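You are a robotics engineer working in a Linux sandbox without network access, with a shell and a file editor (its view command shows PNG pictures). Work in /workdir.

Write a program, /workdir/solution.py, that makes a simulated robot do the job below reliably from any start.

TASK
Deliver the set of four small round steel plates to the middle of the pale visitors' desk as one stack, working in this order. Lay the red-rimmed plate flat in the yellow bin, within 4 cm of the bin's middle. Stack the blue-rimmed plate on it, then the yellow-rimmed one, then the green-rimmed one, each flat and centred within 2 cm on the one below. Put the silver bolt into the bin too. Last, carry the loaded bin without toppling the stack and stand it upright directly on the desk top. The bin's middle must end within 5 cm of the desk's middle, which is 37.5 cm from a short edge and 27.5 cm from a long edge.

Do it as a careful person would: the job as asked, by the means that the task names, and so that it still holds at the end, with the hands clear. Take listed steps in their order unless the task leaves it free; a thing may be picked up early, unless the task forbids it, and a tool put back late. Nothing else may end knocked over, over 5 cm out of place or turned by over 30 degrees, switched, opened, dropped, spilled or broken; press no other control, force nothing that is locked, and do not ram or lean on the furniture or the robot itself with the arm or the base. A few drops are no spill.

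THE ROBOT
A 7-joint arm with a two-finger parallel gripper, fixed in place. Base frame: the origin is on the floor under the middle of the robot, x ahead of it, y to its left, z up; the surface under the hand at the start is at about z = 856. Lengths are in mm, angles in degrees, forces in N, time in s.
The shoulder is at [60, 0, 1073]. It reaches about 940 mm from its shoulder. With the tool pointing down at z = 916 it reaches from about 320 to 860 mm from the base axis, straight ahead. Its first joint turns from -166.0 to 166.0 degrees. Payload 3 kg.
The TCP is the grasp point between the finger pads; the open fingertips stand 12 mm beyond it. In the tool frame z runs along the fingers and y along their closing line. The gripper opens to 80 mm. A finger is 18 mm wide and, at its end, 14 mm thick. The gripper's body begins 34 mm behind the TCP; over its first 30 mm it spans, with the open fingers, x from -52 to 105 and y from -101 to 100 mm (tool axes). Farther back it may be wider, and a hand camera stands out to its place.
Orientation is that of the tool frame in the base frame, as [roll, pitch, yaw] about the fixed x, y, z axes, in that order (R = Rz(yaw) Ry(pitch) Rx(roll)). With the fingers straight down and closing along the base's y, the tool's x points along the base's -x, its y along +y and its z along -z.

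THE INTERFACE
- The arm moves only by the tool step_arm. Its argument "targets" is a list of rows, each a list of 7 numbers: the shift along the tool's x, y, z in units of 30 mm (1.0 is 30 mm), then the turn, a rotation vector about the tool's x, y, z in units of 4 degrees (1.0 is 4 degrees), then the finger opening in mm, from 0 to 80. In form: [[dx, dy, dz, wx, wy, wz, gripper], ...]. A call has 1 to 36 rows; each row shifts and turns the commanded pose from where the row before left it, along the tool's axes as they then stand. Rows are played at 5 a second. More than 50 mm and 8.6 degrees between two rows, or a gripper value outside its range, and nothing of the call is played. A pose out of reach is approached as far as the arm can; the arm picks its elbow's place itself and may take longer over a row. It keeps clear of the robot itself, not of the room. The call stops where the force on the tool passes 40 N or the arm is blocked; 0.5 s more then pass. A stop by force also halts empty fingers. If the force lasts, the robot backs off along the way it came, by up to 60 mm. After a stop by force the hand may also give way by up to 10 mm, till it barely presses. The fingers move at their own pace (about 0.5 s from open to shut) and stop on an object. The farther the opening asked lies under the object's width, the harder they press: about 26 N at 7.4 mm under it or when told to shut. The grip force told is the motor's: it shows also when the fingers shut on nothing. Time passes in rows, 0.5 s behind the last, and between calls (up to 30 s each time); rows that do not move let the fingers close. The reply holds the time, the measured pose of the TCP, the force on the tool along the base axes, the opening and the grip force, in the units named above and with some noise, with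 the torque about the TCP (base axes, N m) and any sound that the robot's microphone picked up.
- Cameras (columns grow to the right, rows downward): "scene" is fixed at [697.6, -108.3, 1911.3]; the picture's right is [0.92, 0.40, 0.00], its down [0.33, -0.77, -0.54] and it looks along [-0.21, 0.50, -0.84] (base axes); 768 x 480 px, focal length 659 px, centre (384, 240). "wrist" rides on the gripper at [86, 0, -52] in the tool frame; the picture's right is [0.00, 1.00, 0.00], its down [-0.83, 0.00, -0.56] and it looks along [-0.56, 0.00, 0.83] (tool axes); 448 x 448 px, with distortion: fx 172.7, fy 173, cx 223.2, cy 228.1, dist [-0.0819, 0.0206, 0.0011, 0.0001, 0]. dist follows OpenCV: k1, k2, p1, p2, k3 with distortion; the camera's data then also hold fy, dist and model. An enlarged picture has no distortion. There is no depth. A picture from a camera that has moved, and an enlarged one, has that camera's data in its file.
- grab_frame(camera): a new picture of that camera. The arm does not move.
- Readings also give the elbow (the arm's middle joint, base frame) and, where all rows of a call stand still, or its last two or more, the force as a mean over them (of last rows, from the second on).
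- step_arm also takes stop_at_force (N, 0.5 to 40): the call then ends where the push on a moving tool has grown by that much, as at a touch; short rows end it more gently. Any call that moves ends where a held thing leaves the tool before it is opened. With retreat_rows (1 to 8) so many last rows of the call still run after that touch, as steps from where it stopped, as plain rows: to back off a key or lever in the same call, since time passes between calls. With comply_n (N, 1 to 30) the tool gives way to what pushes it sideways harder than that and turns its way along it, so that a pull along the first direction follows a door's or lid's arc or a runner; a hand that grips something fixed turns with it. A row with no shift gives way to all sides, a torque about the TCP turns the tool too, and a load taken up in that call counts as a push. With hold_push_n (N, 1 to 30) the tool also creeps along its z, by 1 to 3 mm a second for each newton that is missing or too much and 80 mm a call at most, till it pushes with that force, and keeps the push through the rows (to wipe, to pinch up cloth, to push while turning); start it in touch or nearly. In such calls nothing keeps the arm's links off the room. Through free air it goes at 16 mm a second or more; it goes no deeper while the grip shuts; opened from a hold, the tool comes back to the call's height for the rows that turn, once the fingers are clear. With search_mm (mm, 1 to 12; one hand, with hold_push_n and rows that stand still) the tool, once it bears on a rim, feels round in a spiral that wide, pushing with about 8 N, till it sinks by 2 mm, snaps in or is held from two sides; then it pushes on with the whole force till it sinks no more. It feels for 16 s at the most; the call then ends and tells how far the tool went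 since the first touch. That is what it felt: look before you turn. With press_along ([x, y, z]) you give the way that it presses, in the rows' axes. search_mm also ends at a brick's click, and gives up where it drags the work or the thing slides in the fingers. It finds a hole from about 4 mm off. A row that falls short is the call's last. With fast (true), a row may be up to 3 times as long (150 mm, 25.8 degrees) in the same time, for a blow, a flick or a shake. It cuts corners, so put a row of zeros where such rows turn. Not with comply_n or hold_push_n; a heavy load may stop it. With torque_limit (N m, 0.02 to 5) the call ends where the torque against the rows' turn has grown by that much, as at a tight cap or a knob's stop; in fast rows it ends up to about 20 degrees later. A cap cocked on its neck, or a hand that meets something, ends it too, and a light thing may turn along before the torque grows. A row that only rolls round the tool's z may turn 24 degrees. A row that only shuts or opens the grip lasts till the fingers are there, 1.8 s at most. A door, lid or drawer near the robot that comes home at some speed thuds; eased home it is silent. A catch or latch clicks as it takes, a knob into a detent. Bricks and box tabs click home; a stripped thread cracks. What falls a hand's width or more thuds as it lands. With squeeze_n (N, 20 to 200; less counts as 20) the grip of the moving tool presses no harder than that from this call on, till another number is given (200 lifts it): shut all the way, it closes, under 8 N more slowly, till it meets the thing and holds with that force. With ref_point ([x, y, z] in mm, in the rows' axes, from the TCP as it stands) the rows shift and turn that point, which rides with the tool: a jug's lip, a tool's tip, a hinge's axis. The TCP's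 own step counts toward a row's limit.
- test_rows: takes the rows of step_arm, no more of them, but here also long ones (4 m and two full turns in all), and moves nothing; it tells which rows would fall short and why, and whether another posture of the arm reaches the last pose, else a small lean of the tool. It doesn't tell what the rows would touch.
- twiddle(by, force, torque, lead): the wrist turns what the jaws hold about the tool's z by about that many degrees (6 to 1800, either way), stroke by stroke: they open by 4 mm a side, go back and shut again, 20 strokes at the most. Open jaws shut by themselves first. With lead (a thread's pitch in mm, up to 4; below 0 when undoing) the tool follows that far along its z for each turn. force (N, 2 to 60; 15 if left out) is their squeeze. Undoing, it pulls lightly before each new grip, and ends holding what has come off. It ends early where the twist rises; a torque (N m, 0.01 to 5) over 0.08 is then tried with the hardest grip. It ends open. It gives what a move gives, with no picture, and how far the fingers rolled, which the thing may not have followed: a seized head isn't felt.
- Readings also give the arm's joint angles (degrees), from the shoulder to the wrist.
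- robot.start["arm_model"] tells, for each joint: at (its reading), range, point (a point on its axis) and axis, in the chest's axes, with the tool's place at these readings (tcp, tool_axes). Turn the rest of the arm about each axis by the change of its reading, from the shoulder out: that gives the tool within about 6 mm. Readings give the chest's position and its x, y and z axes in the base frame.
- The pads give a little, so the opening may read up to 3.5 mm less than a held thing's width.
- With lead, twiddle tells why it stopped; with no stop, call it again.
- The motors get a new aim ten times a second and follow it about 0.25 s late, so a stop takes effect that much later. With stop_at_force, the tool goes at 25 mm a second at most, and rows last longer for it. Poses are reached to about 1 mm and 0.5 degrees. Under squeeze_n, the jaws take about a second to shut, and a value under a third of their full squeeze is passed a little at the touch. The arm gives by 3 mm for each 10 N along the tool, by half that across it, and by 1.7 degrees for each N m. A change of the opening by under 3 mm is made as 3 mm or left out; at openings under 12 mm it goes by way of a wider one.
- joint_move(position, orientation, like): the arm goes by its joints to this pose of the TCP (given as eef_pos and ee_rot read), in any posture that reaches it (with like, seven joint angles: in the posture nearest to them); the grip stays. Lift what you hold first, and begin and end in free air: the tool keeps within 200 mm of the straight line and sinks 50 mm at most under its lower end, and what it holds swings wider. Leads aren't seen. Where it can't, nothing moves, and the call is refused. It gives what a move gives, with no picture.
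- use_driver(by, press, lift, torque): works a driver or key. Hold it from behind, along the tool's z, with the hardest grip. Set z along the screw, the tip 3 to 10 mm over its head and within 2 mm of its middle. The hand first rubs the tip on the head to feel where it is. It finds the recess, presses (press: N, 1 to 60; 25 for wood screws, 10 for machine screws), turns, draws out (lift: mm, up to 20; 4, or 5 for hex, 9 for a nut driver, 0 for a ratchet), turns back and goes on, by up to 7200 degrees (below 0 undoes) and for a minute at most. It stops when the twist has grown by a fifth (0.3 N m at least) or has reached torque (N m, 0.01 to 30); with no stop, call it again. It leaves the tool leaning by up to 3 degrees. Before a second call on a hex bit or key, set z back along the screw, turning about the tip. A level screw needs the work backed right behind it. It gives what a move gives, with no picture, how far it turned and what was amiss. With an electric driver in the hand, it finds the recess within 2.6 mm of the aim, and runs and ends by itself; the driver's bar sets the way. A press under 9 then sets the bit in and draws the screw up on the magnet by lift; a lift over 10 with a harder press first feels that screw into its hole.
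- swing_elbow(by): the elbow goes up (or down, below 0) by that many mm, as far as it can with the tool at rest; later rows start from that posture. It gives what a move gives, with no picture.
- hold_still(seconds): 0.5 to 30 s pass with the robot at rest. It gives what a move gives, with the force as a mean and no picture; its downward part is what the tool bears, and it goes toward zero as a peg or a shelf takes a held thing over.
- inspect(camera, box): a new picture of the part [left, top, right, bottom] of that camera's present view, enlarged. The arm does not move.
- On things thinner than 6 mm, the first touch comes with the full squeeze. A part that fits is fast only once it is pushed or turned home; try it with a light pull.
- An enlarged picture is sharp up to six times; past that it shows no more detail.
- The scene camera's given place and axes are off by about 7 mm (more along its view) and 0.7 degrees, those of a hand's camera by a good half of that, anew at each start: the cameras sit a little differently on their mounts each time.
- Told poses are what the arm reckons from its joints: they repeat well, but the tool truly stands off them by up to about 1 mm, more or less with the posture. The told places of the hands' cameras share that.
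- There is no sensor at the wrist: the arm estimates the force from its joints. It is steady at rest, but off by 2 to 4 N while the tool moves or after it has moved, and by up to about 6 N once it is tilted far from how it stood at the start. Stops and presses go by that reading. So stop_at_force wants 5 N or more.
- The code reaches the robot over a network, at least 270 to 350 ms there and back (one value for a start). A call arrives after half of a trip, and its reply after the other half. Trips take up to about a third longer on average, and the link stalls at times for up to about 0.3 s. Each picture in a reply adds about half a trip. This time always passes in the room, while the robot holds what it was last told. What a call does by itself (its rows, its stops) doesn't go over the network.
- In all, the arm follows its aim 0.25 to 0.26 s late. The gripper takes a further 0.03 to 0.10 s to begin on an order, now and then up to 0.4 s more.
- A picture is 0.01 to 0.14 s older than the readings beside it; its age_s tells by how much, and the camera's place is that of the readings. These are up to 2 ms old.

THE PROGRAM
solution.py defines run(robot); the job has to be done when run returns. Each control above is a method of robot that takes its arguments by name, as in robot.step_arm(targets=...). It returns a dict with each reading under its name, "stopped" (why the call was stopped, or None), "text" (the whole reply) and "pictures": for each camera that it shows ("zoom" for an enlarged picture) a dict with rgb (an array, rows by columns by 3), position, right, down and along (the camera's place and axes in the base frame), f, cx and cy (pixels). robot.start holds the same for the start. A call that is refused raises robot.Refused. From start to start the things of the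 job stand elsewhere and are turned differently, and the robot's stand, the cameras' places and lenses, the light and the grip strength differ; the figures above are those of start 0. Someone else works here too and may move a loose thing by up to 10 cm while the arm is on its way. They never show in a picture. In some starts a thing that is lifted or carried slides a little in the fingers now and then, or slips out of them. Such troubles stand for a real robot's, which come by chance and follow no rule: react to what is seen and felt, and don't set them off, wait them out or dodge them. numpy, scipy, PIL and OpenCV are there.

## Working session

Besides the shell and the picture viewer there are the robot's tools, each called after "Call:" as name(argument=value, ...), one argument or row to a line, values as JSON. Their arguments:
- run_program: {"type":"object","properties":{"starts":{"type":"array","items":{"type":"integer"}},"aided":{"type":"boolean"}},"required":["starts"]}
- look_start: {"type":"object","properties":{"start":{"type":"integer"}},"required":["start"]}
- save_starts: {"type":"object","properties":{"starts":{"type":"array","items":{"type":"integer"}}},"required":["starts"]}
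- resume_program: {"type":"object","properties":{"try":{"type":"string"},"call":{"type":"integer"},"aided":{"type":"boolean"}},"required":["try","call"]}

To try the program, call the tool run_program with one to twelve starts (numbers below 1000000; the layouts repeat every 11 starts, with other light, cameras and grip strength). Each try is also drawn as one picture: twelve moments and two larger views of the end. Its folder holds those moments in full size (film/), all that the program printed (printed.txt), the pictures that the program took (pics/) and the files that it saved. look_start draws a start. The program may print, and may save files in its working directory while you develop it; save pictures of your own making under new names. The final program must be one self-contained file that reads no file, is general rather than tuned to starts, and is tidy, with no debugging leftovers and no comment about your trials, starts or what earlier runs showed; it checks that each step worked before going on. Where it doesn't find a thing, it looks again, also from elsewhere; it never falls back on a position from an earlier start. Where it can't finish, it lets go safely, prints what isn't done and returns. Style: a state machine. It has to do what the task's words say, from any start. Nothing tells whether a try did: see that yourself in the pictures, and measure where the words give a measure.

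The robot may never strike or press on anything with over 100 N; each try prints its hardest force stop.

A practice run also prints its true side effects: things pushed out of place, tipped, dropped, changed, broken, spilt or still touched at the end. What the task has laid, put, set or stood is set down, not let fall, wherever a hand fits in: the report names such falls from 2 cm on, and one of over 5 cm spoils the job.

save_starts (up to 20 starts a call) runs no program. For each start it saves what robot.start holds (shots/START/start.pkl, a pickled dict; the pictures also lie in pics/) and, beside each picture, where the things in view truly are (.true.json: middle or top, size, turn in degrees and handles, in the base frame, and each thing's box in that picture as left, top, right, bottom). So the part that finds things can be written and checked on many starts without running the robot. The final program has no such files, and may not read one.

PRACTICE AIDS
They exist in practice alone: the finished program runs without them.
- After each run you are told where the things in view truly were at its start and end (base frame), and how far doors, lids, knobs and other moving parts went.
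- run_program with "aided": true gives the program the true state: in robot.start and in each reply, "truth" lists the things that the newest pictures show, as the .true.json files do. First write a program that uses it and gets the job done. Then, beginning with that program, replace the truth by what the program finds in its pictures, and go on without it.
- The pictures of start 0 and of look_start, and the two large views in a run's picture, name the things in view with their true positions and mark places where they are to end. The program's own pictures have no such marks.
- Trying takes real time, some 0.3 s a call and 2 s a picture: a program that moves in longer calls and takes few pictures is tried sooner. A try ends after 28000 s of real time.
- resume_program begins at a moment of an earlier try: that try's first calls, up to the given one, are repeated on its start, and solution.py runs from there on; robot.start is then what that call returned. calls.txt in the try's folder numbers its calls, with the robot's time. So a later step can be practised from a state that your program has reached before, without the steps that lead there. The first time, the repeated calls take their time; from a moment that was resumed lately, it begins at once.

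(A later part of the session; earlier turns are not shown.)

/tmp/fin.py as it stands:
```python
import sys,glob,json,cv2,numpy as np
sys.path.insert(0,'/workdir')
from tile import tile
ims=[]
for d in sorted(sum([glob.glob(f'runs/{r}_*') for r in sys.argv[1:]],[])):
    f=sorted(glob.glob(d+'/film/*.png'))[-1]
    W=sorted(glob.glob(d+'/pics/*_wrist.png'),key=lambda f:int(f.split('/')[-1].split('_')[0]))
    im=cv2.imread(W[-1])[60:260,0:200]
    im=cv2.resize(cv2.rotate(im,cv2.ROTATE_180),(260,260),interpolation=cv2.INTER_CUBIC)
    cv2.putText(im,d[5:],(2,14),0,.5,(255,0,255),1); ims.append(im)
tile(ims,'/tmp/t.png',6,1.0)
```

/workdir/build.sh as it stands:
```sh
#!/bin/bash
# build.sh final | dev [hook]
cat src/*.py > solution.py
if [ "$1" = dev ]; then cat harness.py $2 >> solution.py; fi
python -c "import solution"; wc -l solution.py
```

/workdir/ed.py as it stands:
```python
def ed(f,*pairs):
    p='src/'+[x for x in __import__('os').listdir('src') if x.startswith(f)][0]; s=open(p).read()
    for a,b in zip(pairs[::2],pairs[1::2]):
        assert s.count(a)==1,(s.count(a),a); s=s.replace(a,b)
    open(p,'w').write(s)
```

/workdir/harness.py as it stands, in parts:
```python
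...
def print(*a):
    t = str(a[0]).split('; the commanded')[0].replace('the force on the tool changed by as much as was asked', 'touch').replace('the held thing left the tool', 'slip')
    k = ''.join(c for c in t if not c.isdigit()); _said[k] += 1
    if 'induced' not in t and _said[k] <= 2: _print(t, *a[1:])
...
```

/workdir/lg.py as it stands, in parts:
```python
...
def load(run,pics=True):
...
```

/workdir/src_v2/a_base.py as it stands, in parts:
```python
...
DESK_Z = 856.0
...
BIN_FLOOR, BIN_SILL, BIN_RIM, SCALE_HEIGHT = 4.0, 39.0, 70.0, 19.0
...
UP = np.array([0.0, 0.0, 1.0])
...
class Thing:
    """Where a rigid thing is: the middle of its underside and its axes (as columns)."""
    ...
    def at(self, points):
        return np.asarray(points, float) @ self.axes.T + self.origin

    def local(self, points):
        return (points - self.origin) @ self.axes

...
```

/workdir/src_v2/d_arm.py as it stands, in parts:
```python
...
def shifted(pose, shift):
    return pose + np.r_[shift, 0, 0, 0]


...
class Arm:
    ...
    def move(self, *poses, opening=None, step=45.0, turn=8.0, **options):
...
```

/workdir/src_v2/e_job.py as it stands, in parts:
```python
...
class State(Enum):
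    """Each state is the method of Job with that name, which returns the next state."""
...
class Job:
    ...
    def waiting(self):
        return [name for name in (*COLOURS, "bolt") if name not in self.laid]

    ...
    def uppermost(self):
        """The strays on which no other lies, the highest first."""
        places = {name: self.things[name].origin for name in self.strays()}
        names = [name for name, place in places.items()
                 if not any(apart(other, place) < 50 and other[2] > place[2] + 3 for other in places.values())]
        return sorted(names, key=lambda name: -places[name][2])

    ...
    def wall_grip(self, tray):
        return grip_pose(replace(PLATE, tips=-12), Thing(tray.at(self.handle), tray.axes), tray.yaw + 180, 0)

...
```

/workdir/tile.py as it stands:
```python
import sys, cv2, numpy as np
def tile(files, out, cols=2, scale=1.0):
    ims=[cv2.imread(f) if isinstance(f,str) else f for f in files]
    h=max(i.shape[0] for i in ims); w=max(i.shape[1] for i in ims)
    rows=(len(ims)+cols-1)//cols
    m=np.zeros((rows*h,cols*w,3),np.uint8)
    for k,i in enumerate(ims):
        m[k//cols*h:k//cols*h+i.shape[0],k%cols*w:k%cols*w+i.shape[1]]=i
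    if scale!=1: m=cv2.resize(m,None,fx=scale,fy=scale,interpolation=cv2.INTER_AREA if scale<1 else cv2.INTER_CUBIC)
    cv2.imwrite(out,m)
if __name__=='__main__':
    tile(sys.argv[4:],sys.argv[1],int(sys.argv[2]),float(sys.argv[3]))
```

```bash
cd /workdir && python3 - <<'E'
from ed import ed
ed('a',
"BIN_FLOOR, BIN_SILL, BIN_RIM, SCALE_HEIGHT = 4.0, 39.0, 70.0, 19.0",
"BIN_FLOOR, BIN_SILL, BIN_RIM, SCALE_HEIGHT = 4.0, 39.0, 70.0, 18.0",
"STACK_PLACE = (-23",
"OFF_BUTTON = (11, 0, 0)   # from there, to where the bin's front edge is clear of the scale's tare button\nSTACK_PLACE = (-23")
ed('e',
'''    GRIP_BIN = "grip_bin"
''','''    GRIP_BIN = "grip_bin"
    SHIFT_BIN = "shift_bin"
''',
'''    def delivered(self):
''','''    def empty_on_button(self):
        """Whether the bin has yet to be loaded, and stands where a load would press the scale's tare button."""
        return (self.tray.origin[2] > DESK_Z and self.scale.local(self.tray.origin)[0] < OFF_BUTTON[0] - 4
                and not any(map(self.in_bin, self.things.values())))

    def delivered(self):
''',
'''        if self.waiting():
            names = self.uppermost()''','''        if self.waiting() and not self.empty_on_button():
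            names = self.uppermost()''',
'''        self.holding = True
        return State.CARRY_BIN

    def carry_bin(self):
        """Carry the bin slowly and low to the desk's middle, turned so that it and the hand have room there."""
''','''        self.holding = True
        return State.SHIFT_BIN if self.waiting() else State.CARRY_BIN

    def shift_bin(self):
        """Set the empty bin back on the scale, so that its load won't press the tare button."""
        self.take_bin_to(Thing(self.scale.at(OFF_BUTTON), self.scale.axes))
        return State.INSPECT

    def carry_bin(self):
        """Bring the loaded bin to the desk's middle, turned so that it and the hand have room there."""
''',
'''        _, goal, place = option
        height =''','''        self.take_bin_to(option[2])
        return State.INSPECT

    def take_bin_to(self, place):
        """Carry the held bin slowly and low, set it down and let go."""
        goal = self.wall_grip(place)
        height =''',
'''        self.arm.move(shifted(goal, 45 * UP), step=10)
        return State.INSPECT
''','''        self.arm.move(shifted(goal, 45 * UP), step=10)
''')
E
./build.sh dev; cat hook_drop.py
```

```text
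1525 solution.py

DROPS = ('yellow',)
ZONE = (-112, -103)
def HOOK(job):
    import random
    arm, play, done = job.arm, job.arm.play, set()
    rec = arm.robot
    def where(tag):
        r = rec.grab_frame(camera='wrist'); T = r.get('truth', [])
        P = [(t['name'][:1], job.tray.local(np.array(t['centre'], float)).round().astype(int).tolist(), t['tilt']) for t in T if t['name'] in ('stop disc', 'bolt', 'worn end mill bin')]
        s = tag + ' -> ' + ' '.join('%s%d,%d,%d/%d' % (p[0], *p[1], p[2]) for p in P if abs(p[1][0]) < 220 and abs(p[1][1]) < 200 and (tag[:3] == 'bin' or p[0] != 'w'))
        print(s); NOTES.append('  DROP ' + s)
    def hooked(rows, **options):
        name = job.name
        if name in DROPS and name not in done and job.holding and rec.tag.startswith('carry') and len(rows) > 8 and (name == 'bin' or job.in_bin(job.target)):
            if name == 'bin':
                if abs(rows[0][2]) > 0.05: return play(rows, **options)
                k = random.randrange(7, 11); x = k * 10
            else:
                x = random.uniform(*ZONE); f = tool_frame(arm.pose); xs = []
                for r in rows:
                    f = Thing(f.at(np.array(r[:3]) * 30), f.axes @ Rotation.from_rotvec(np.array(r[3:6]) * 4, degrees=True).as_matrix()); xs.append(job.tray.local(f.origin)[0])
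                k = max([i for i in range(len(xs)) if xs[i] < x], default=0) + 2
            done.add(name); gap = 14 if name == 'bin' else job.kinds[name].release
            rows = (rows + [[0] * 7] * 3)
            try: play(rows[:k] + [[*r[:6], gap] for r in rows[k:k + 2]])
            except Trouble as e:
                if arm.gap < 1: raise
            arm.move(shifted(arm.pose, 90 * UP), opening=gap); where('%s@%d' % (name, x)); job.holding = True; arm.set_fingers(0)
            raise Slipped('induced')
        return play(rows, **options)
    arm.play = hooked
```

Call:
run_program(
  starts=[0,3,6,8],
  aided=true,
)

```text
start 0: the program ran to its end; ended at 263 s after 152 calls; force stops 0; side effects: none; picture: runs/043_start0/film.png
truly, at the start (base frame, mm): stop disc middle [349.0, 530.0, 862.0], turned -151.0 degrees; mill bin top [709.0, 371.0, 879.0], turned -45.0 degrees; stop disc middle [515.0, 582.0, 862.0], turned -4.0 degrees; stop disc middle [413.0, 246.0, 862.0], turned -5.0 degrees; stop disc middle [496.0, 282.0, 862.0], turned 147.0 degrees; bolt middle [431.0, 438.0, 865.0], turned 142.0 degrees; worn end mill bin middle [709.0, 371.0, 910.0], turned -45.0 degrees; visitor counter top [537.0, 519.0, 856.0], turned -64.0 degrees; potted plant middle [282.0, 633.0, 933.0], turned -45.0 degrees; bowl of dried flowers middle [325.0, 771.0, 911.0], turned -45.0 degrees
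truly, at the end (base frame, mm): stop disc middle [515.0, 516.0, 866.0], turned 49.0 degrees; mill bin top [541.0, 522.0, 860.0], turned -44.0 degrees; stop disc middle [515.0, 517.0, 878.0], turned -21.0 degrees; stop disc middle [514.0, 517.0, 890.0], turned -11.0 degrees; stop disc middle [514.0, 518.0, 902.0], turned 148.0 degrees; bolt middle [523.0, 461.0, 869.0], turned 134.0 degrees; worn end mill bin middle [541.0, 522.0, 891.0], turned -44.0 degrees; visitor counter top [537.0, 519.0, 856.0], turned -64.0 degrees; potted plant middle [282.0, 633.0, 933.0], turned -45.0 degrees; bench scale middle [696.0, 358.0, 865.0], turned -45.0 degrees; leaflet box middle [575.0, 780.0, 886.0], turned -64.0 degrees; bench scale tare button middle [674.0, 258.0, 875.0], slid to -0.0 (shut 0.0, open 2.0); bowl of dried flowers middle [325.0, 771.0, 911.0], turned -45.0 degrees
truly, parts that move: bench scale tare button slides from 0 (shut) to 2 (open) mm: 0.2 at the start, -0 to 0.9 on the way, -0 at the end
Done: the loaded bin stands at the desk's middle.
260 s _red _blu _yel _gre _bol

start 3: the program ran to its end; ended at 299 s after 174 calls; force stops 0; side effects: none; picture: runs/043_start3/film.png
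truly, at the start (base frame, mm): stop disc middle [391.0, 353.0, 862.0], turned -22.0 degrees; mill bin top [750.0, 329.0, 879.0], turned -45.0 degrees; stop disc middle [481.0, 589.0, 862.0], turned 117.0 degrees; stop disc middle [498.0, 420.0, 862.0], turned -17.0 degrees; stop disc middle [464.0, 173.0, 862.0], turned -36.0 degrees; bolt middle [605.0, 419.0, 865.0], turned -131.0 degrees; worn end mill bin middle [750.0, 329.0, 910.0], turned -45.0 degrees; visitor counter top [536.0, 519.0, 856.0], turned -64.0 degrees; potted plant middle [323.0, 592.0, 933.0], turned -45.0 degrees; bowl of dried flowers middle [367.0, 729.0, 911.0], turned -45.0 degrees
truly, at the end (base frame, mm): stop disc middle [513.0, 519.0, 866.0], turned -27.0 degrees; mill bin top [540.0, 520.0, 860.0], turned -50.0 degrees; stop disc middle [513.0, 519.0, 878.0], turned 107.0 degrees; stop disc middle [513.0, 519.0, 890.0], turned -27.0 degrees; stop disc middle [513.0, 518.0, 902.0], turned -40.0 degrees; bolt middle [519.0, 460.0, 869.0], turned -51.0 degrees; worn end mill bin middle [540.0, 520.0, 891.0], turned -50.0 degrees; visitor counter top [536.0, 519.0, 856.0], turned -64.0 degrees; potted plant middle [323.0, 592.0, 933.0], turned -45.0 degrees; bowl of dried flowers middle [367.0, 729.0, 911.0], turned -45.0 degrees; leaflet box middle [575.0, 780.0, 886.0], turned -64.0 degrees; bench scale middle [737.0, 316.0, 865.0], turned -45.0 degrees; bench scale tare button middle [715.0, 217.0, 875.0], slid to -0.0 (shut 0.0, open 2.0)
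truly, parts that move: bench scale tare button slides from 0 (shut) to 2 (open) mm: 0.2 at the start, -0 to 1.3 on the way, -0 at the end
carry (bolt): stopped in row 4: slip
Done: the loaded bin stands at the desk's middle.
296 s _red _blu _yel _gre ?bol _bol

start 6: the program ran to its end; ended at 277 s after 163 calls; force stops 0; side effects: none; picture: runs/043_start6/film.png
truly, at the start (base frame, mm): stop disc middle [270.0, 317.0, 862.0], turned -131.0 degrees; mill bin top [631.0, 256.0, 879.0], turned -45.0 degrees; stop disc middle [404.0, 612.0, 862.0], turned -63.0 degrees; stop disc middle [423.0, 91.0, 862.0], turned -69.0 degrees; stop disc middle [387.0, 288.0, 862.0], turned -44.0 degrees; bolt middle [692.0, 531.0, 865.0], turned -115.0 degrees; worn end mill bin middle [631.0, 256.0, 910.0], turned -45.0 degrees; visitor counter top [466.0, 448.0, 856.0], turned -64.0 degrees; potted plant middle [204.0, 518.0, 933.0], turned -45.0 degrees
truly, at the end (base frame, mm): stop disc middle [443.0, 447.0, 866.0], turned -141.0 degrees; mill bin top [469.0, 453.0, 860.0], turned -44.0 degrees; stop disc middle [442.0, 448.0, 878.0], turned -123.0 degrees; stop disc middle [443.0, 448.0, 890.0], turned -66.0 degrees; stop disc middle [443.0, 448.0, 902.0], turned -44.0 degrees; bolt middle [453.0, 390.0, 869.0], turned -45.0 degrees; worn end mill bin middle [469.0, 453.0, 891.0], turned -44.0 degrees; visitor counter top [466.0, 448.0, 856.0], turned -64.0 degrees; potted plant middle [204.0, 518.0, 933.0], turned -45.0 degrees; bowl of dried flowers middle [248.0, 655.0, 911.0], turned -45.0 degrees; bench scale middle [618.0, 243.0, 865.0], turned -45.0 degrees; leaflet box middle [505.0, 709.0, 886.0], turned -64.0 degrees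; bench scale tare button middle [596.0, 144.0, 875.0], slid to -0.0 (shut 0.0, open 2.0)
truly, parts that move: bench scale tare button slides from 0 (shut) to 2 (open) mm: 0.2 at the start, -0 to 0.5 on the way, -0 at the end
Done: the loaded bin stands at the desk's middle.
274 s _red _blu _yel _gre _bol _bol

start 8: the program ran to its end; ended at 380 s after 221 calls; force stops 0; side effects: none; picture: runs/043_start8/film.png
truly, at the start (base frame, mm): stop disc middle [515.0, 320.0, 862.0], turned -85.0 degrees; mill bin top [756.0, 253.0, 879.0], turned -45.0 degrees; stop disc middle [612.0, 561.0, 862.0], turned -145.0 degrees; stop disc middle [401.0, 248.0, 862.0], turned -24.0 degrees; stop disc middle [581.0, 172.0, 862.0], turned -78.0 degrees; bolt middle [707.0, 567.0, 865.0], turned 153.0 degrees; worn end mill bin middle [756.0, 253.0, 910.0], turned -45.0 degrees; visitor counter top [537.0, 448.0, 856.0], turned -64.0 degrees; potted plant middle [329.0, 515.0, 933.0], turned -45.0 degrees
truly, at the end (base frame, mm): stop disc middle [514.0, 447.0, 866.0], turned -90.0 degrees; stop disc middle [515.0, 447.0, 878.0], turned -151.0 degrees; stop disc middle [515.0, 448.0, 890.0], turned -28.0 degrees; stop disc middle [514.0, 450.0, 902.0], turned -118.0 degrees; bolt middle [516.0, 388.0, 869.0], turned 129.0 degrees; worn end mill bin middle [540.0, 451.0, 891.0], turned -50.0 degrees; potted plant middle [329.0, 515.0, 933.0], turned -45.0 degrees; bowl of dried flowers middle [373.0, 653.0, 911.0], turned -45.0 degrees; leaflet box middle [575.0, 709.0, 886.0], turned -64.0 degrees; bench scale middle [743.0, 240.0, 865.0], turned -45.0 degrees; bench scale tare button middle [721.0, 140.0, 875.0], slid to -0.0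 (shut 0.0, open 2.0)
truly, parts that move: bench scale tare button slides from 0 (shut) to 2 (open) mm: 0.2 at the start, -0 to 1.2 on the way, -0 at the end
grip (bolt): stopped in row 4: touch
Done: the loaded bin stands at the desk's middle.
377 s _red _blu _blu _yel _gre ?bol _bol _bol
```

```bash
cd /workdir && cat > /tmp/btn.py <<'E'
import pickle,glob,sys,numpy as np
for d in sorted(glob.glob(f'runs/{sys.argv[1]}_*')):
    L=pickle.load(open(d+'/log.pkl','rb')); print(d); last=None
    for i,(tag,kw,r) in enumerate(L):
        T={t['name']:t for t in r.get('truth',[]) or []}
        b=T.get('worn end mill bin',{}); v=T.get('bench scale tare button',{}).get('now')
        if 'time' in r and (('_bin_bin' in tag and 'step' in tag) or (v!=last and v is not None)):
            print(f"  {i} {r['time']:.0f}s {tag} btn={v} bin={b.get('centre')} {b.get('yaw')} t{b.get('tilt')} {b.get('foot_top_z')} tcp={r['eef_pos']} F={r['force']} gap={r['finger_gap']}"); last=v
E
python3 /tmp/btn.py 043 | cut -c1-220; python3 /tmp/fin.py 043
```

```text
runs/043_start0
  3 6s step_arm:survey_desk btn=0.2 bin=[709.0, 371.0, 910.0] -45.0 t1 [874.0, 946.0] tcp=[596.5, 412.0, 1155.7] F=[-1.1, 0.7, 1.9] gap=80.0
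  18 35s step_arm:grip_bin_bin btn=0.2 bin=[709.0, 371.0, 910.0] -45.0 t1 [874.0, 946.0] tcp=[644.6, 409.7, 1055.8] F=[0.6, -1.2, 0.3] gap=80.0
  19 36s step_arm:grip_bin_bin btn=0.2 bin=[709.0, 371.0, 910.0] -45.0 t1 [874.0, 946.0] tcp=[645.0, 410.2, 999.1] F=[0.5, 0.2, 0.6] gap=20.2
  21 39s step_arm:grip_bin_bin btn=0.2 bin=[709.0, 371.0, 910.0] -45.0 t1 [874.0, 946.0] tcp=[645.3, 409.9, 968.9] F=[-0.4, -0.3, 2.2] gap=20.2
  22 42s step_arm:grip_bin_bin btn=0.2 bin=[709.0, 371.0, 910.0] -45.0 t1 [874.0, 946.0] tcp=[645.5, 409.4, 929.0] F=[0.5, -0.1, 2.5] gap=20.2
  23 43s step_arm:grip_bin_bin btn=0.9 bin=[710.0, 370.0, 910.0] -45.0 t1 [874.0, 946.0] tcp=[646.0, 409.2, 929.7] F=[0.9, -0.5, 3.0] gap=3.2
  24 45s step_arm:shift_bin_bin btn=-0.0 bin=[707.0, 372.0, 917.0] -45.0 t4 [876.0, 959.0] tcp=[644.3, 409.9, 940.9] F=[0.5, 0.2, -1.9] gap=2.9
  25 46s step_arm:shift_bin_bin btn=-0.0 bin=[716.0, 379.0, 920.0] -44.0 t3 [882.0, 959.0] tcp=[652.1, 416.4, 942.4] F=[-0.8, -0.6, -1.3] gap=2.9
  26 48s step_arm:shift_bin_bin btn=-0.0 bin=[717.0, 380.0, 911.0] -44.0 t1 [874.0, 947.0] tcp=[652.7, 417.7, 931.3] F=[-1.4, 0.2, 2.8] gap=2.9
  27 49s step_arm:shift_bin_bin btn=-0.0 bin=[716.0, 380.0, 909.0] -44.0 t0 [874.0, 944.0] tcp=[652.4, 417.1, 929.2] F=[-0.7, 0.6, -0.1] gap=19.8
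  28 51s step_arm:shift_bin_bin btn=-0.0 bin=[716.0, 380.0, 909.0] -44.0 t0 [874.0, 944.0] tcp=[652.2, 416.5, 974.4] F=[1.1, 0.4, 0.0] gap=19.8
  133 230s step_arm:grip_bin_bin btn=-0.0 bin=[717.0, 380.0, 909.0] -44.0 t0 [874.0, 944.0] tcp=[652.5, 417.3, 1056.4] F=[1.3, 1.0, 0.1] gap=79.7
  134 231s step_arm:grip_bin_bin btn=-0.0 bin=[717.0, 380.0, 909.0] -44.0 t0 [874.0, 944.0] tcp=[652.1, 418.4, 999.1] F=[0.4, 0.3, 0.6] gap=19.5
  136 233s step_arm:grip_bin_bin btn=-0.0 bin=[717.0, 380.0, 909.0] -44.0 t0 [874.0, 944.0] tcp=[652.0, 418.2, 968.7] F=[0.5, 0.6, -0.9] gap=19.5
  137 236s step_arm:grip_bin_bin btn=-0.0 bin=[717.0, 380.0, 909.0] -44.0 t0 [874.0, 944.0] tcp=[651.9, 418.6, 928.6] F=[0.1, 0.3, 1.9] gap=19.5
  138 237s step_arm:grip_bin_bin btn=-0.0 bin=[717.0, 380.0, 909.0] -44.0 t0 [874.0, 944.0] tcp=[652.2, 418.3, 928.8] F=[-0.2, 0.4, 1.5] gap=3.2
  139 239s step_arm:carry_bin_bin btn=-0.0 bin=[715.0, 380.0, 914.0] -45.0 t4 [874.0, 955.0] tcp=[652.1, 417.9, 939.3] F=[-0.7, -0.2, -5.5] gap=2.9
  140 245s step_arm:carry_bin_bin btn=-0.0 bin=[539.0, 523.0, 918.0] -44.0 t3 [879.0, 957.0] tcp=[475.5, 560.4, 941.8] F=[0.3, 0.1, -5.4] gap=2.9
  141 247s step_arm:carry_bin_bin btn=-0.0 bin=[541.0, 522.0, 892.0] -44.0 t1 [856.0, 928.0] tcp=[476.8, 559.8, 912.7] F=[-0.6, 2.3, 1.2] gap=2.9
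  142 249s step_arm:carry_bin_bin btn=-0.0 bin=[541.0, 522.0, 891.0] -44.0 t0 [856.0, 926.0] tcp=[476.8, 559.7, 913.2] F=[0.6, 0.7, 1.3] gap=19.8
  143 251s step_arm:carry_bin_bin btn=-0.0 bin=[541.0, 522.0, 891.0] -44.0 t0 [856.0, 926.0] tcp=[476.8, 557.6, 953.2] F=[0.1, 0.1, 0.7] gap=19.8
runs/043_start3
  3 6s step_arm:survey_desk btn=0.2 bin=[750.0, 329.0, 910.0] -45.0 t1 [874.0, 946.0] tcp=[584.2, 399.2, 1155.1] F=[-1.6, 0.6, 1.1] gap=80.0
  18 35s step_arm:grip_bin_bin btn=0.2 bin=[750.0, 329.0, 910.0] -45.0 t1 [874.0, 946.0] tcp=[688.7, 368.2, 1055.8] F=[-1.1, -0.4, -1.9] gap=80.0
  19 36s step_arm:grip_bin_bin btn=0.2 bin=[750.0, 329.0, 910.0] -45.0 t1 [874.0, 946.0] tcp=[687.3, 367.7, 998.9] F=[-2.1, 1.9, 1.0] gap=19.8
  21 38s step_arm:grip_bin_bin btn=0.2 bin=[750.0, 329.0, 910.0] -45.0 t1 [874.0, 946.0] tcp=[687.3, 367.9, 969.4] F=[-1.3, 0.0, -0.1] gap=19.8
  22 41s step_arm:grip_bin_bin btn=0.2 bin=[750.0, 329.0, 910.0] -45.0 t1 [874.0, 946.0] tcp=[687.8, 367.4, 928.0] F=[0.2, 0.7, 0.7] gap=19.8
  23 42s step_arm:grip_bin_bin btn=1.3 bin=[752.0, 329.0, 910.0] -45.0 t1 [874.0, 946.0] tcp=[688.0, 367.3, 928.7] F=[-0.3, 1.6, 0.7] gap=3.2
  24 44s step_arm:shift_bin_bin btn=-0.0 bin=[750.0, 330.0, 919.0] -45.0 t4 [878.0, 960.0] tcp=[687.1, 367.8, 941.7] F=[-1.8, 0.3, -2.2] gap=2.9
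  25 46s step_arm:shift_bin_bin btn=-0.0 bin=[759.0, 337.0, 921.0] -44.0 t2 [882.0, 960.0] tcp=[696.1, 374.3, 941.9] F=[0.3, -0.6, -2.0] gap=2.9
  26 47s step_arm:shift_bin_bin btn=-0.0 bin=[759.0, 337.0, 911.0] -45.0 t2 [874.0, 948.0] tcp=[695.5, 375.0, 931.3] F=[-1.4, 1.4, 0.2] gap=2.9
  27 49s step_arm:shift_bin_bin btn=-0.0 bin=[759.0, 338.0, 909.0] -45.0 t0 [874.0, 944.0] tcp=[695.4, 375.0, 929.9] F=[0.0, -0.1, -1.8] gap=19.8
  28 51s step_arm:shift_bin_bin btn=-0.0 bin=[759.0, 338.0, 909.0] -45.0 t0 [874.0, 944.0] tcp=[694.9, 374.3, 973.9] F=[-1.1, 0.9, -0.4] gap=19.8
  155 264s step_arm:grip_bin_bin btn=-0.0 bin=[759.0, 338.0, 909.0] -45.0 t0 [874.0, 944.0] tcp=[696.2, 375.2, 1056.4] F=[0.3, 0.6, -0.3] gap=79.4
  156 265s step_arm:grip_bin_bin btn=-0.0 bin=[759.0, 338.0, 909.0] -45.0 t0 [874.0, 944.0] tcp=[695.5, 376.2, 999.5] F=[-1.5, -0.2, -0.7] gap=19.8
  158 267s step_arm:grip_bin_bin btn=-0.0 bin=[759.0, 338.0, 909.0] -45.0 t0 [874.0, 944.0] tcp=[695.5, 375.8, 968.4] F=[-0.5, 0.8, -0.7] gap=19.8
  159 270s step_arm:grip_bin_bin btn=-0.0 bin=[759.0, 338.0, 909.0] -45.0 t0 [874.0, 944.0] tcp=[696.0, 375.9, 929.7] F=[-1.7, 0.5, 1.2] gap=19.8
  160 272s step_arm:grip_bin_bin btn=-0.0 bin=[759.0, 337.0, 909.0] -45.0 t0 [874.0, 944.0] tcp=[695.8, 376.0, 929.5] F=[-1.8, 1.0, 1.1] gap=3.2
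  161 274s step_arm:carry_bin_bin btn=-0.0 bin=[758.0, 338.0, 914.0] -45.0 t4 [874.0, 954.0] tcp=[695.3, 375.5, 939.8] F=[-0.5, 0.1, -5.9] gap=2.9
  162 280s step_arm:carry_bin_bin btn=-0.0 bin=[541.0, 522.0, 917.0] -49.0 t3 [878.0, 956.0] tcp=[481.6, 565.4, 941.4] F=[-0.9, 1.8, -6.0] gap=2.9
  163 283s step_arm:carry_bin_bin btn=-0.0 bin=[540.0, 520.0, 892.0] -50.0 t1 [856.0, 928.0] tcp=[480.5, 564.4, 913.9] F=[0.1, 1.8, 0.8] gap=2.9
  164 285s step_arm:carry_bin_bin btn=-0.0 bin=[540.0, 520.0, 891.0] -50.0 t0 [856.0, 926.0] tcp=[480.9, 564.7, 913.9] F=[1.2, 1.2, 0.7] gap=19.8
  165 287s step_arm:carry_bin_bin btn=-0.0 bin=[540.0, 520.0, 891.0] -50.0 t0 [856.0, 926.0] tcp=[482.7, 562.7, 953.3] F=[-0.9, 0.3, -0.9] gap=19.8
runs/043_start6
  3 6s step_arm:survey_desk btn=0.2 bin=[631.0, 256.0, 910.0] -45.0 t1 [874.0, 946.0] tcp=[524.4, 338.3, 1155.1] F=[-1.3, -0.5, -0.5] gap=80.0
  18 34s step_arm:grip_bin_bin btn=0.2 bin=[631.0, 256.0, 910.0] -45.0 t1 [874.0, 946.0] tcp=[567.3, 295.7, 1055.7] F=[0.6, 0.1, 0.0] gap=80.0
  19 36s step_arm:grip_bin_bin btn=0.2 bin=[631.0, 256.0, 910.0] -45.0 t1 [874.0, 946.0] tcp=[567.6, 295.0, 1000.0] F=[0.2, -0.6, 0.0] gap=20.0
  21 38s step_arm:grip_bin_bin btn=0.2 bin=[631.0, 256.0, 910.0] -45.0 t1 [874.0, 946.0] tcp=[567.0, 295.7, 969.1] F=[1.6, -0.5, 0.5] gap=20.0
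  22 41s step_arm:grip_bin_bin btn=0.2 bin=[631.0, 256.0, 910.0] -45.0 t1 [874.0, 946.0] tcp=[567.0, 296.1, 929.0] F=[1.3, 0.3, -0.2] gap=20.0
  23 42s step_arm:grip_bin_bin btn=0.5 bin=[631.0, 258.0, 910.0] -45.0 t1 [874.0, 947.0] tcp=[567.3, 296.6, 930.0] F=[0.9, -0.9, 1.3] gap=2.8
  24 44s step_arm:shift_bin_bin btn=-0.0 bin=[629.0, 257.0, 916.0] -45.0 t4 [875.0, 957.0] tcp=[566.2, 295.3, 939.9] F=[0.4, 0.0, -2.8] gap=2.8
  25 45s step_arm:shift_bin_bin btn=-0.0 bin=[639.0, 266.0, 920.0] -44.0 t3 [881.0, 960.0] tcp=[575.7, 303.4, 942.7] F=[0.4, -1.7, -2.5] gap=2.8
  26 47s step_arm:shift_bin_bin btn=-0.0 bin=[639.0, 266.0, 911.0] -44.0 t1 [874.0, 947.0] tcp=[575.3, 303.8, 931.1] F=[-0.7, -0.8, 1.1] gap=2.8
  27 48s step_arm:shift_bin_bin btn=-0.0 bin=[639.0, 266.0, 909.0] -44.0 t0 [874.0, 944.0] tcp=[575.0, 303.3, 929.2] F=[0.6, -0.6, -0.6] gap=19.8
  28 50s step_arm:shift_bin_bin btn=-0.0 bin=[639.0, 266.0, 909.0] -44.0 t0 [874.0, 944.0] tcp=[575.3, 303.8, 974.4] F=[-0.1, -0.2, -0.1] gap=19.8
  144 243s step_arm:grip_bin_bin btn=-0.0 bin=[639.0, 266.0, 909.0] -44.0 t0 [874.0, 944.0] tcp=[574.3, 304.8, 1055.8] F=[1.1, -0.1, 0.0] gap=79.6
  145 245s step_arm:grip_bin_bin btn=-0.0 bin=[639.0, 266.0, 909.0] -44.0 t0 [874.0, 944.0] tcp=[573.4, 304.7, 998.9] F=[0.9, -0.5, -0.9] gap=19.6
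  147 246s step_arm:grip_bin_bin btn=-0.0 bin=[639.0, 266.0, 909.0] -44.0 t0 [874.0, 944.0] tcp=[573.8, 304.7, 969.2] F=[1.8, 0.2, 0.1] gap=19.6
  148 249s step_arm:grip_bin_bin btn=-0.0 bin=[639.0, 266.0, 909.0] -44.0 t0 [874.0, 944.0] tcp=[574.2, 304.7, 927.9] F=[0.2, -0.3, -0.9] gap=19.6
  149 251s step_arm:grip_bin_bin btn=-0.0 bin=[639.0, 266.0, 909.0] -44.0 t0 [874.0, 944.0] tcp=[574.6, 304.7, 928.6] F=[-0.1, 0.2, -0.1] gap=3.0
  150 253s step_arm:carry_bin_bin btn=-0.0 bin=[636.0, 268.0, 915.0] -44.0 t4 [874.0, 956.0] tcp=[573.4, 305.0, 939.6] F=[1.6, -0.1, -6.3] gap=2.8
  151 258s step_arm:carry_bin_bin btn=-0.0 bin=[468.0, 451.0, 919.0] -44.0 t2 [881.0, 957.0] tcp=[404.5, 489.4, 941.1] F=[0.0, -0.5, -5.7] gap=2.8
  152 261s step_arm:carry_bin_bin btn=-0.0 bin=[469.0, 452.0, 892.0] -44.0 t1 [856.0, 928.0] tcp=[405.2, 490.2, 912.7] F=[2.0, 0.9, -1.2] gap=2.8
  153 263s step_arm:carry_bin_bin btn=-0.0 bin=[469.0, 453.0, 891.0] -44.0 t0 [856.0, 926.0] tcp=[405.5, 490.1, 912.6] F=[1.4, 0.1, -0.3] gap=19.8
  154 265s step_arm:carry_bin_bin btn=-0.0 bin=[469.0, 453.0, 891.0] -44.0 t0 [856.0, 926.0] tcp=[405.8, 488.2, 955.2] F=[0.9, 0.0, -1.1] gap=19.8
runs/043_start8
  3 6s step_arm:survey_desk btn=0.2 bin=[756.0, 253.0, 910.0] -45.0 t1 [874.0, 946.0] tcp=[589.3, 340.9, 1156.1] F=[-0.7, 2.4, 1.5] gap=80.0
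  20 39s step_arm:grip_bin_bin btn=0.2 bin=[756.0, 253.0, 910.0] -45.0 t1 [874.0, 946.0] tcp=[691.8, 291.8, 1055.2] F=[-0.4, 0.4, 0.8] gap=80.0
  21 40s step_arm:grip_bin_bin btn=0.4 bin=[739.0, 222.0, 910.0] -45.0 t1 [874.0, 946.0] tcp=[691.8, 292.6, 999.9] F=[-0.4, 0.1, 1.3] gap=19.8
  30 52s step_arm:grip_bin_bin btn=0.4 bin=[739.0, 222.0, 910.0] -45.0 t1 [874.0, 946.0] tcp=[674.5, 260.2, 1054.9] F=[-1.5, 0.8, 1.2] gap=79.7
  31 53s step_arm:grip_bin_bin btn=0.4 bin=[739.0, 222.0, 910.0] -45.0 t1 [874.0, 946.0] tcp=[674.6, 260.2, 1000.1] F=[-1.4, 0.5, -0.1] gap=19.8
  33 55s step_arm:grip_bin_bin btn=0.4 bin=[739.0, 222.0, 910.0] -45.0 t1 [874.0, 946.0] tcp=[674.0, 259.4, 968.7] F=[-0.5, 1.2, 0.4] gap=19.8
  34 58s step_arm:grip_bin_bin btn=0.4 bin=[739.0, 222.0, 910.0] -45.0 t1 [874.0, 946.0] tcp=[674.2, 259.3, 928.2] F=[-1.2, 1.1, -0.1] gap=19.8
  35 59s step_arm:grip_bin_bin btn=1.2 bin=[739.0, 222.0, 910.0] -45.0 t1 [874.0, 947.0] tcp=[674.6, 259.3, 929.2] F=[0.2, 0.2, 1.9] gap=2.9
  36 61s step_arm:shift_bin_bin btn=-0.0 bin=[738.0, 223.0, 918.0] -44.0 t4 [876.0, 959.0] tcp=[673.7, 259.4, 940.2] F=[-1.6, -0.1, -2.0] gap=2.9
  37 63s step_arm:shift_bin_bin btn=-0.0 bin=[764.0, 263.0, 922.0] -44.0 t3 [883.0, 960.0] tcp=[699.6, 299.2, 943.1] F=[0.3, 0.7, -0.1] gap=2.9
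  38 65s step_arm:shift_bin_bin btn=-0.0 bin=[765.0, 262.0, 911.0] -45.0 t2 [874.0, 948.0] tcp=[700.7, 299.1, 930.9] F=[-0.3, 1.9, -0.3] gap=2.9
  39 66s step_arm:shift_bin_bin btn=-0.0 bin=[765.0, 262.0, 909.0] -45.0 t0 [874.0, 944.0] tcp=[701.1, 298.2, 929.9] F=[-0.3, 0.6, 0.8] gap=19.8
  40 67s step_arm:shift_bin_bin btn=-0.0 bin=[765.0, 262.0, 909.0] -45.0 t0 [874.0, 944.0] tcp=[699.5, 299.0, 973.4] F=[-0.2, 2.5, -1.6] gap=19.8
  202 346s step_arm:grip_bin_bin btn=-0.0 bin=[765.0, 262.0, 909.0] -45.0 t0 [874.0, 944.0] tcp=[699.9, 301.4, 1056.0] F=[-0.5, 0.1, -1.2] gap=80.0
  203 347s step_arm:grip_bin_bin btn=-0.0 bin=[765.0, 262.0, 909.0] -45.0 t0 [874.0, 944.0] tcp=[700.5, 300.3, 998.7] F=[-0.4, 2.2, 1.1] gap=19.8
  205 349s step_arm:grip_bin_bin btn=-0.0 bin=[765.0, 262.0, 909.0] -45.0 t0 [874.0, 944.0] tcp=[701.2, 300.1, 970.2] F=[-0.3, 1.2, 0.6] gap=19.8
  206 352s step_arm:grip_bin_bin btn=-0.0 bin=[765.0, 262.0, 909.0] -45.0 t0 [874.0, 944.0] tcp=[700.0, 300.6, 928.6] F=[-1.9, 1.7, 1.3] gap=19.8
  207 353s step_arm:grip_bin_bin btn=-0.0 bin=[764.0, 262.0, 909.0] -45.0 t0 [874.0, 944.0] tcp=[700.0, 300.8, 928.8] F=[-1.3, 2.1, 0.8] gap=3.2
  208 355s step_arm:carry_bin_bin btn=-0.0 bin=[763.0, 263.0, 914.0] -45.0 t4 [874.0, 955.0] tcp=[700.1, 300.4, 939.5] F=[-0.7, 1.2, -5.6] gap=2.9
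  209 362s step_arm:carry_bin_bin btn=-0.0 bin=[540.0, 451.0, 917.0] -49.0 t3 [878.0, 955.0] tcp=[480.1, 494.3, 940.2] F=[-2.1, 1.4, -6.3] gap=2.9
  210 365s step_arm:carry_bin_bin btn=-0.0 bin=[540.0, 451.0, 892.0] -50.0 t1 [856.0, 929.0] tcp=[480.4, 494.4, 913.4] F=[-3.3, 1.5, -0.2] gap=2.9
  211 366s step_arm:carry_bin_bin btn=-0.0 bin=[540.0, 451.0, 891.0] -50.0 t0 [856.0, 926.0] tcp=[480.3, 494.1, 913.7] F=[-0.6, 0.8, 0.7] gap=19.8
  212 368s step_arm:carry_bin_bin btn=-0.0 bin=[540.0, 451.0, 891.0] -50.0 t0 [856.0, 926.0] tcp=[481.1, 493.2, 953.8] F=[-2.8, 2.2, 0.9] gap=19.8
```

View /tmp/t.png

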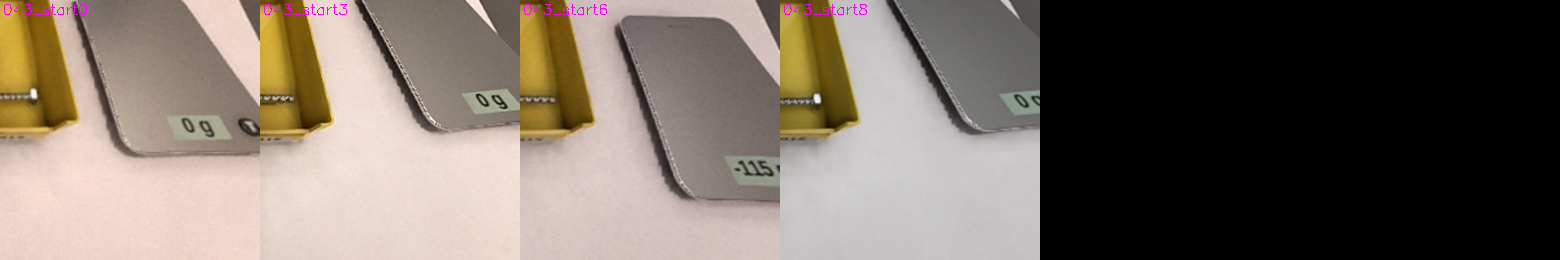

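```bash
cd /workdir && cat replay.py; cat > /tmp/moves.py <<'E'
import pickle,glob,numpy as np,os
n=0;ev=[]
for d in sorted(glob.glob('runs/0[2-4]*')):
    if not os.path.exists(d+'/log.pkl'): continue
    try: L=pickle.load(open(d+'/log.pkl','rb'))
    except Exception: continue
    if not L or len(L[0])!=3 or 'truth' not in L[0][2]: continue
    n+=1; last=None
    for tag,kw,r in L:
        T=[t for t in r.get('truth',[]) or [] if t['name']=='worn end mill bin']
        if not T or 'time' not in r: continue
        p=np.array(T[0]['centre'])
        if last is not None and np.linalg.norm((p-last)[:2])>15 and not any(k in tag for k in('carry_bin','shift_bin','recover')): ev.append((d,r['time'],tag,(p-last).tolist()))
        last=p
print(n); [print(e) for e in ev]
E
python3 /tmp/moves.py | cut -c1-160 | head -30
```

```text
import sys,numpy as np,cv2,importlib.util
from lg import load
from tile import tile
np.set_printoptions(suppress=True,linewidth=200,precision=1)
class Stop(BaseException): pass
def module(path):
    src=open(path).read().split('# ======== development only')[0]
    import types; m=types.ModuleType('m'); sys.modules['m']=m; exec(compile(src,path,'exec'),m.__dict__); return m
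class Fake:
    class Refused(Exception): pass
    def __init__(s,L,n): s.L=L; s.i=0; s.n=n; s.start=L[0][2]
    def __getattr__(s,name):
        def call(**kw):
            if s.i>=s.n or s.i+1>=len(s.L): raise Stop
            s.i+=1; assert s.L[s.i][0].startswith(name+':'),(s.i,name,s.L[s.i][0]); return s.L[s.i][2]
        return call
def replay(run,n,path=None):
    """the job as it stood after call n"""
    m=module(path or f'runs/{run}/solution.py'); L=load(run); job=m.Job(Fake(L,n)); m.print=lambda *a:0
    try: job.run()
    except Stop: pass
    return m,job,L
def view_at(job,L,i,m):
    r=[x[2] for x in L[:i+1] if 'eef_pos' in x[2]][-1]; ro,p,y=r['ee_rot']
    return m.View(list(L[i][2]['pictures'].values())[-1],job.arm.calibration,m.tool_frame(m.hand_pose(r['eef_pos'],y,p,ro)),r['finger_gap'])
def truth(L,i,name): return [t for t in L[i][2]['truth'] if t['name']==name]
106
('runs/024_start21', 740.3, 'step_arm:carry_green', [-149.0, -147.0, -4.0])
('runs/030_start27', 568.2, 'step_arm:drag_green', [14.0, 15.0, 0.0])
('runs/038_start32', 381.7, 'step_arm:drag_yellow', [34.0, -3.0, 0.0])
('runs/038_start36', 166.3, 'step_arm:drag_yellow', [32.0, -6.0, 0.0])
('runs/038_start39', 179.8, 'step_arm:drag_yellow', [30.0, -3.0, 0.0])
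('runs/043_start8', 40.0, 'step_arm:grip_bin_bin', [-17.0, -31.0, 0.0])
```

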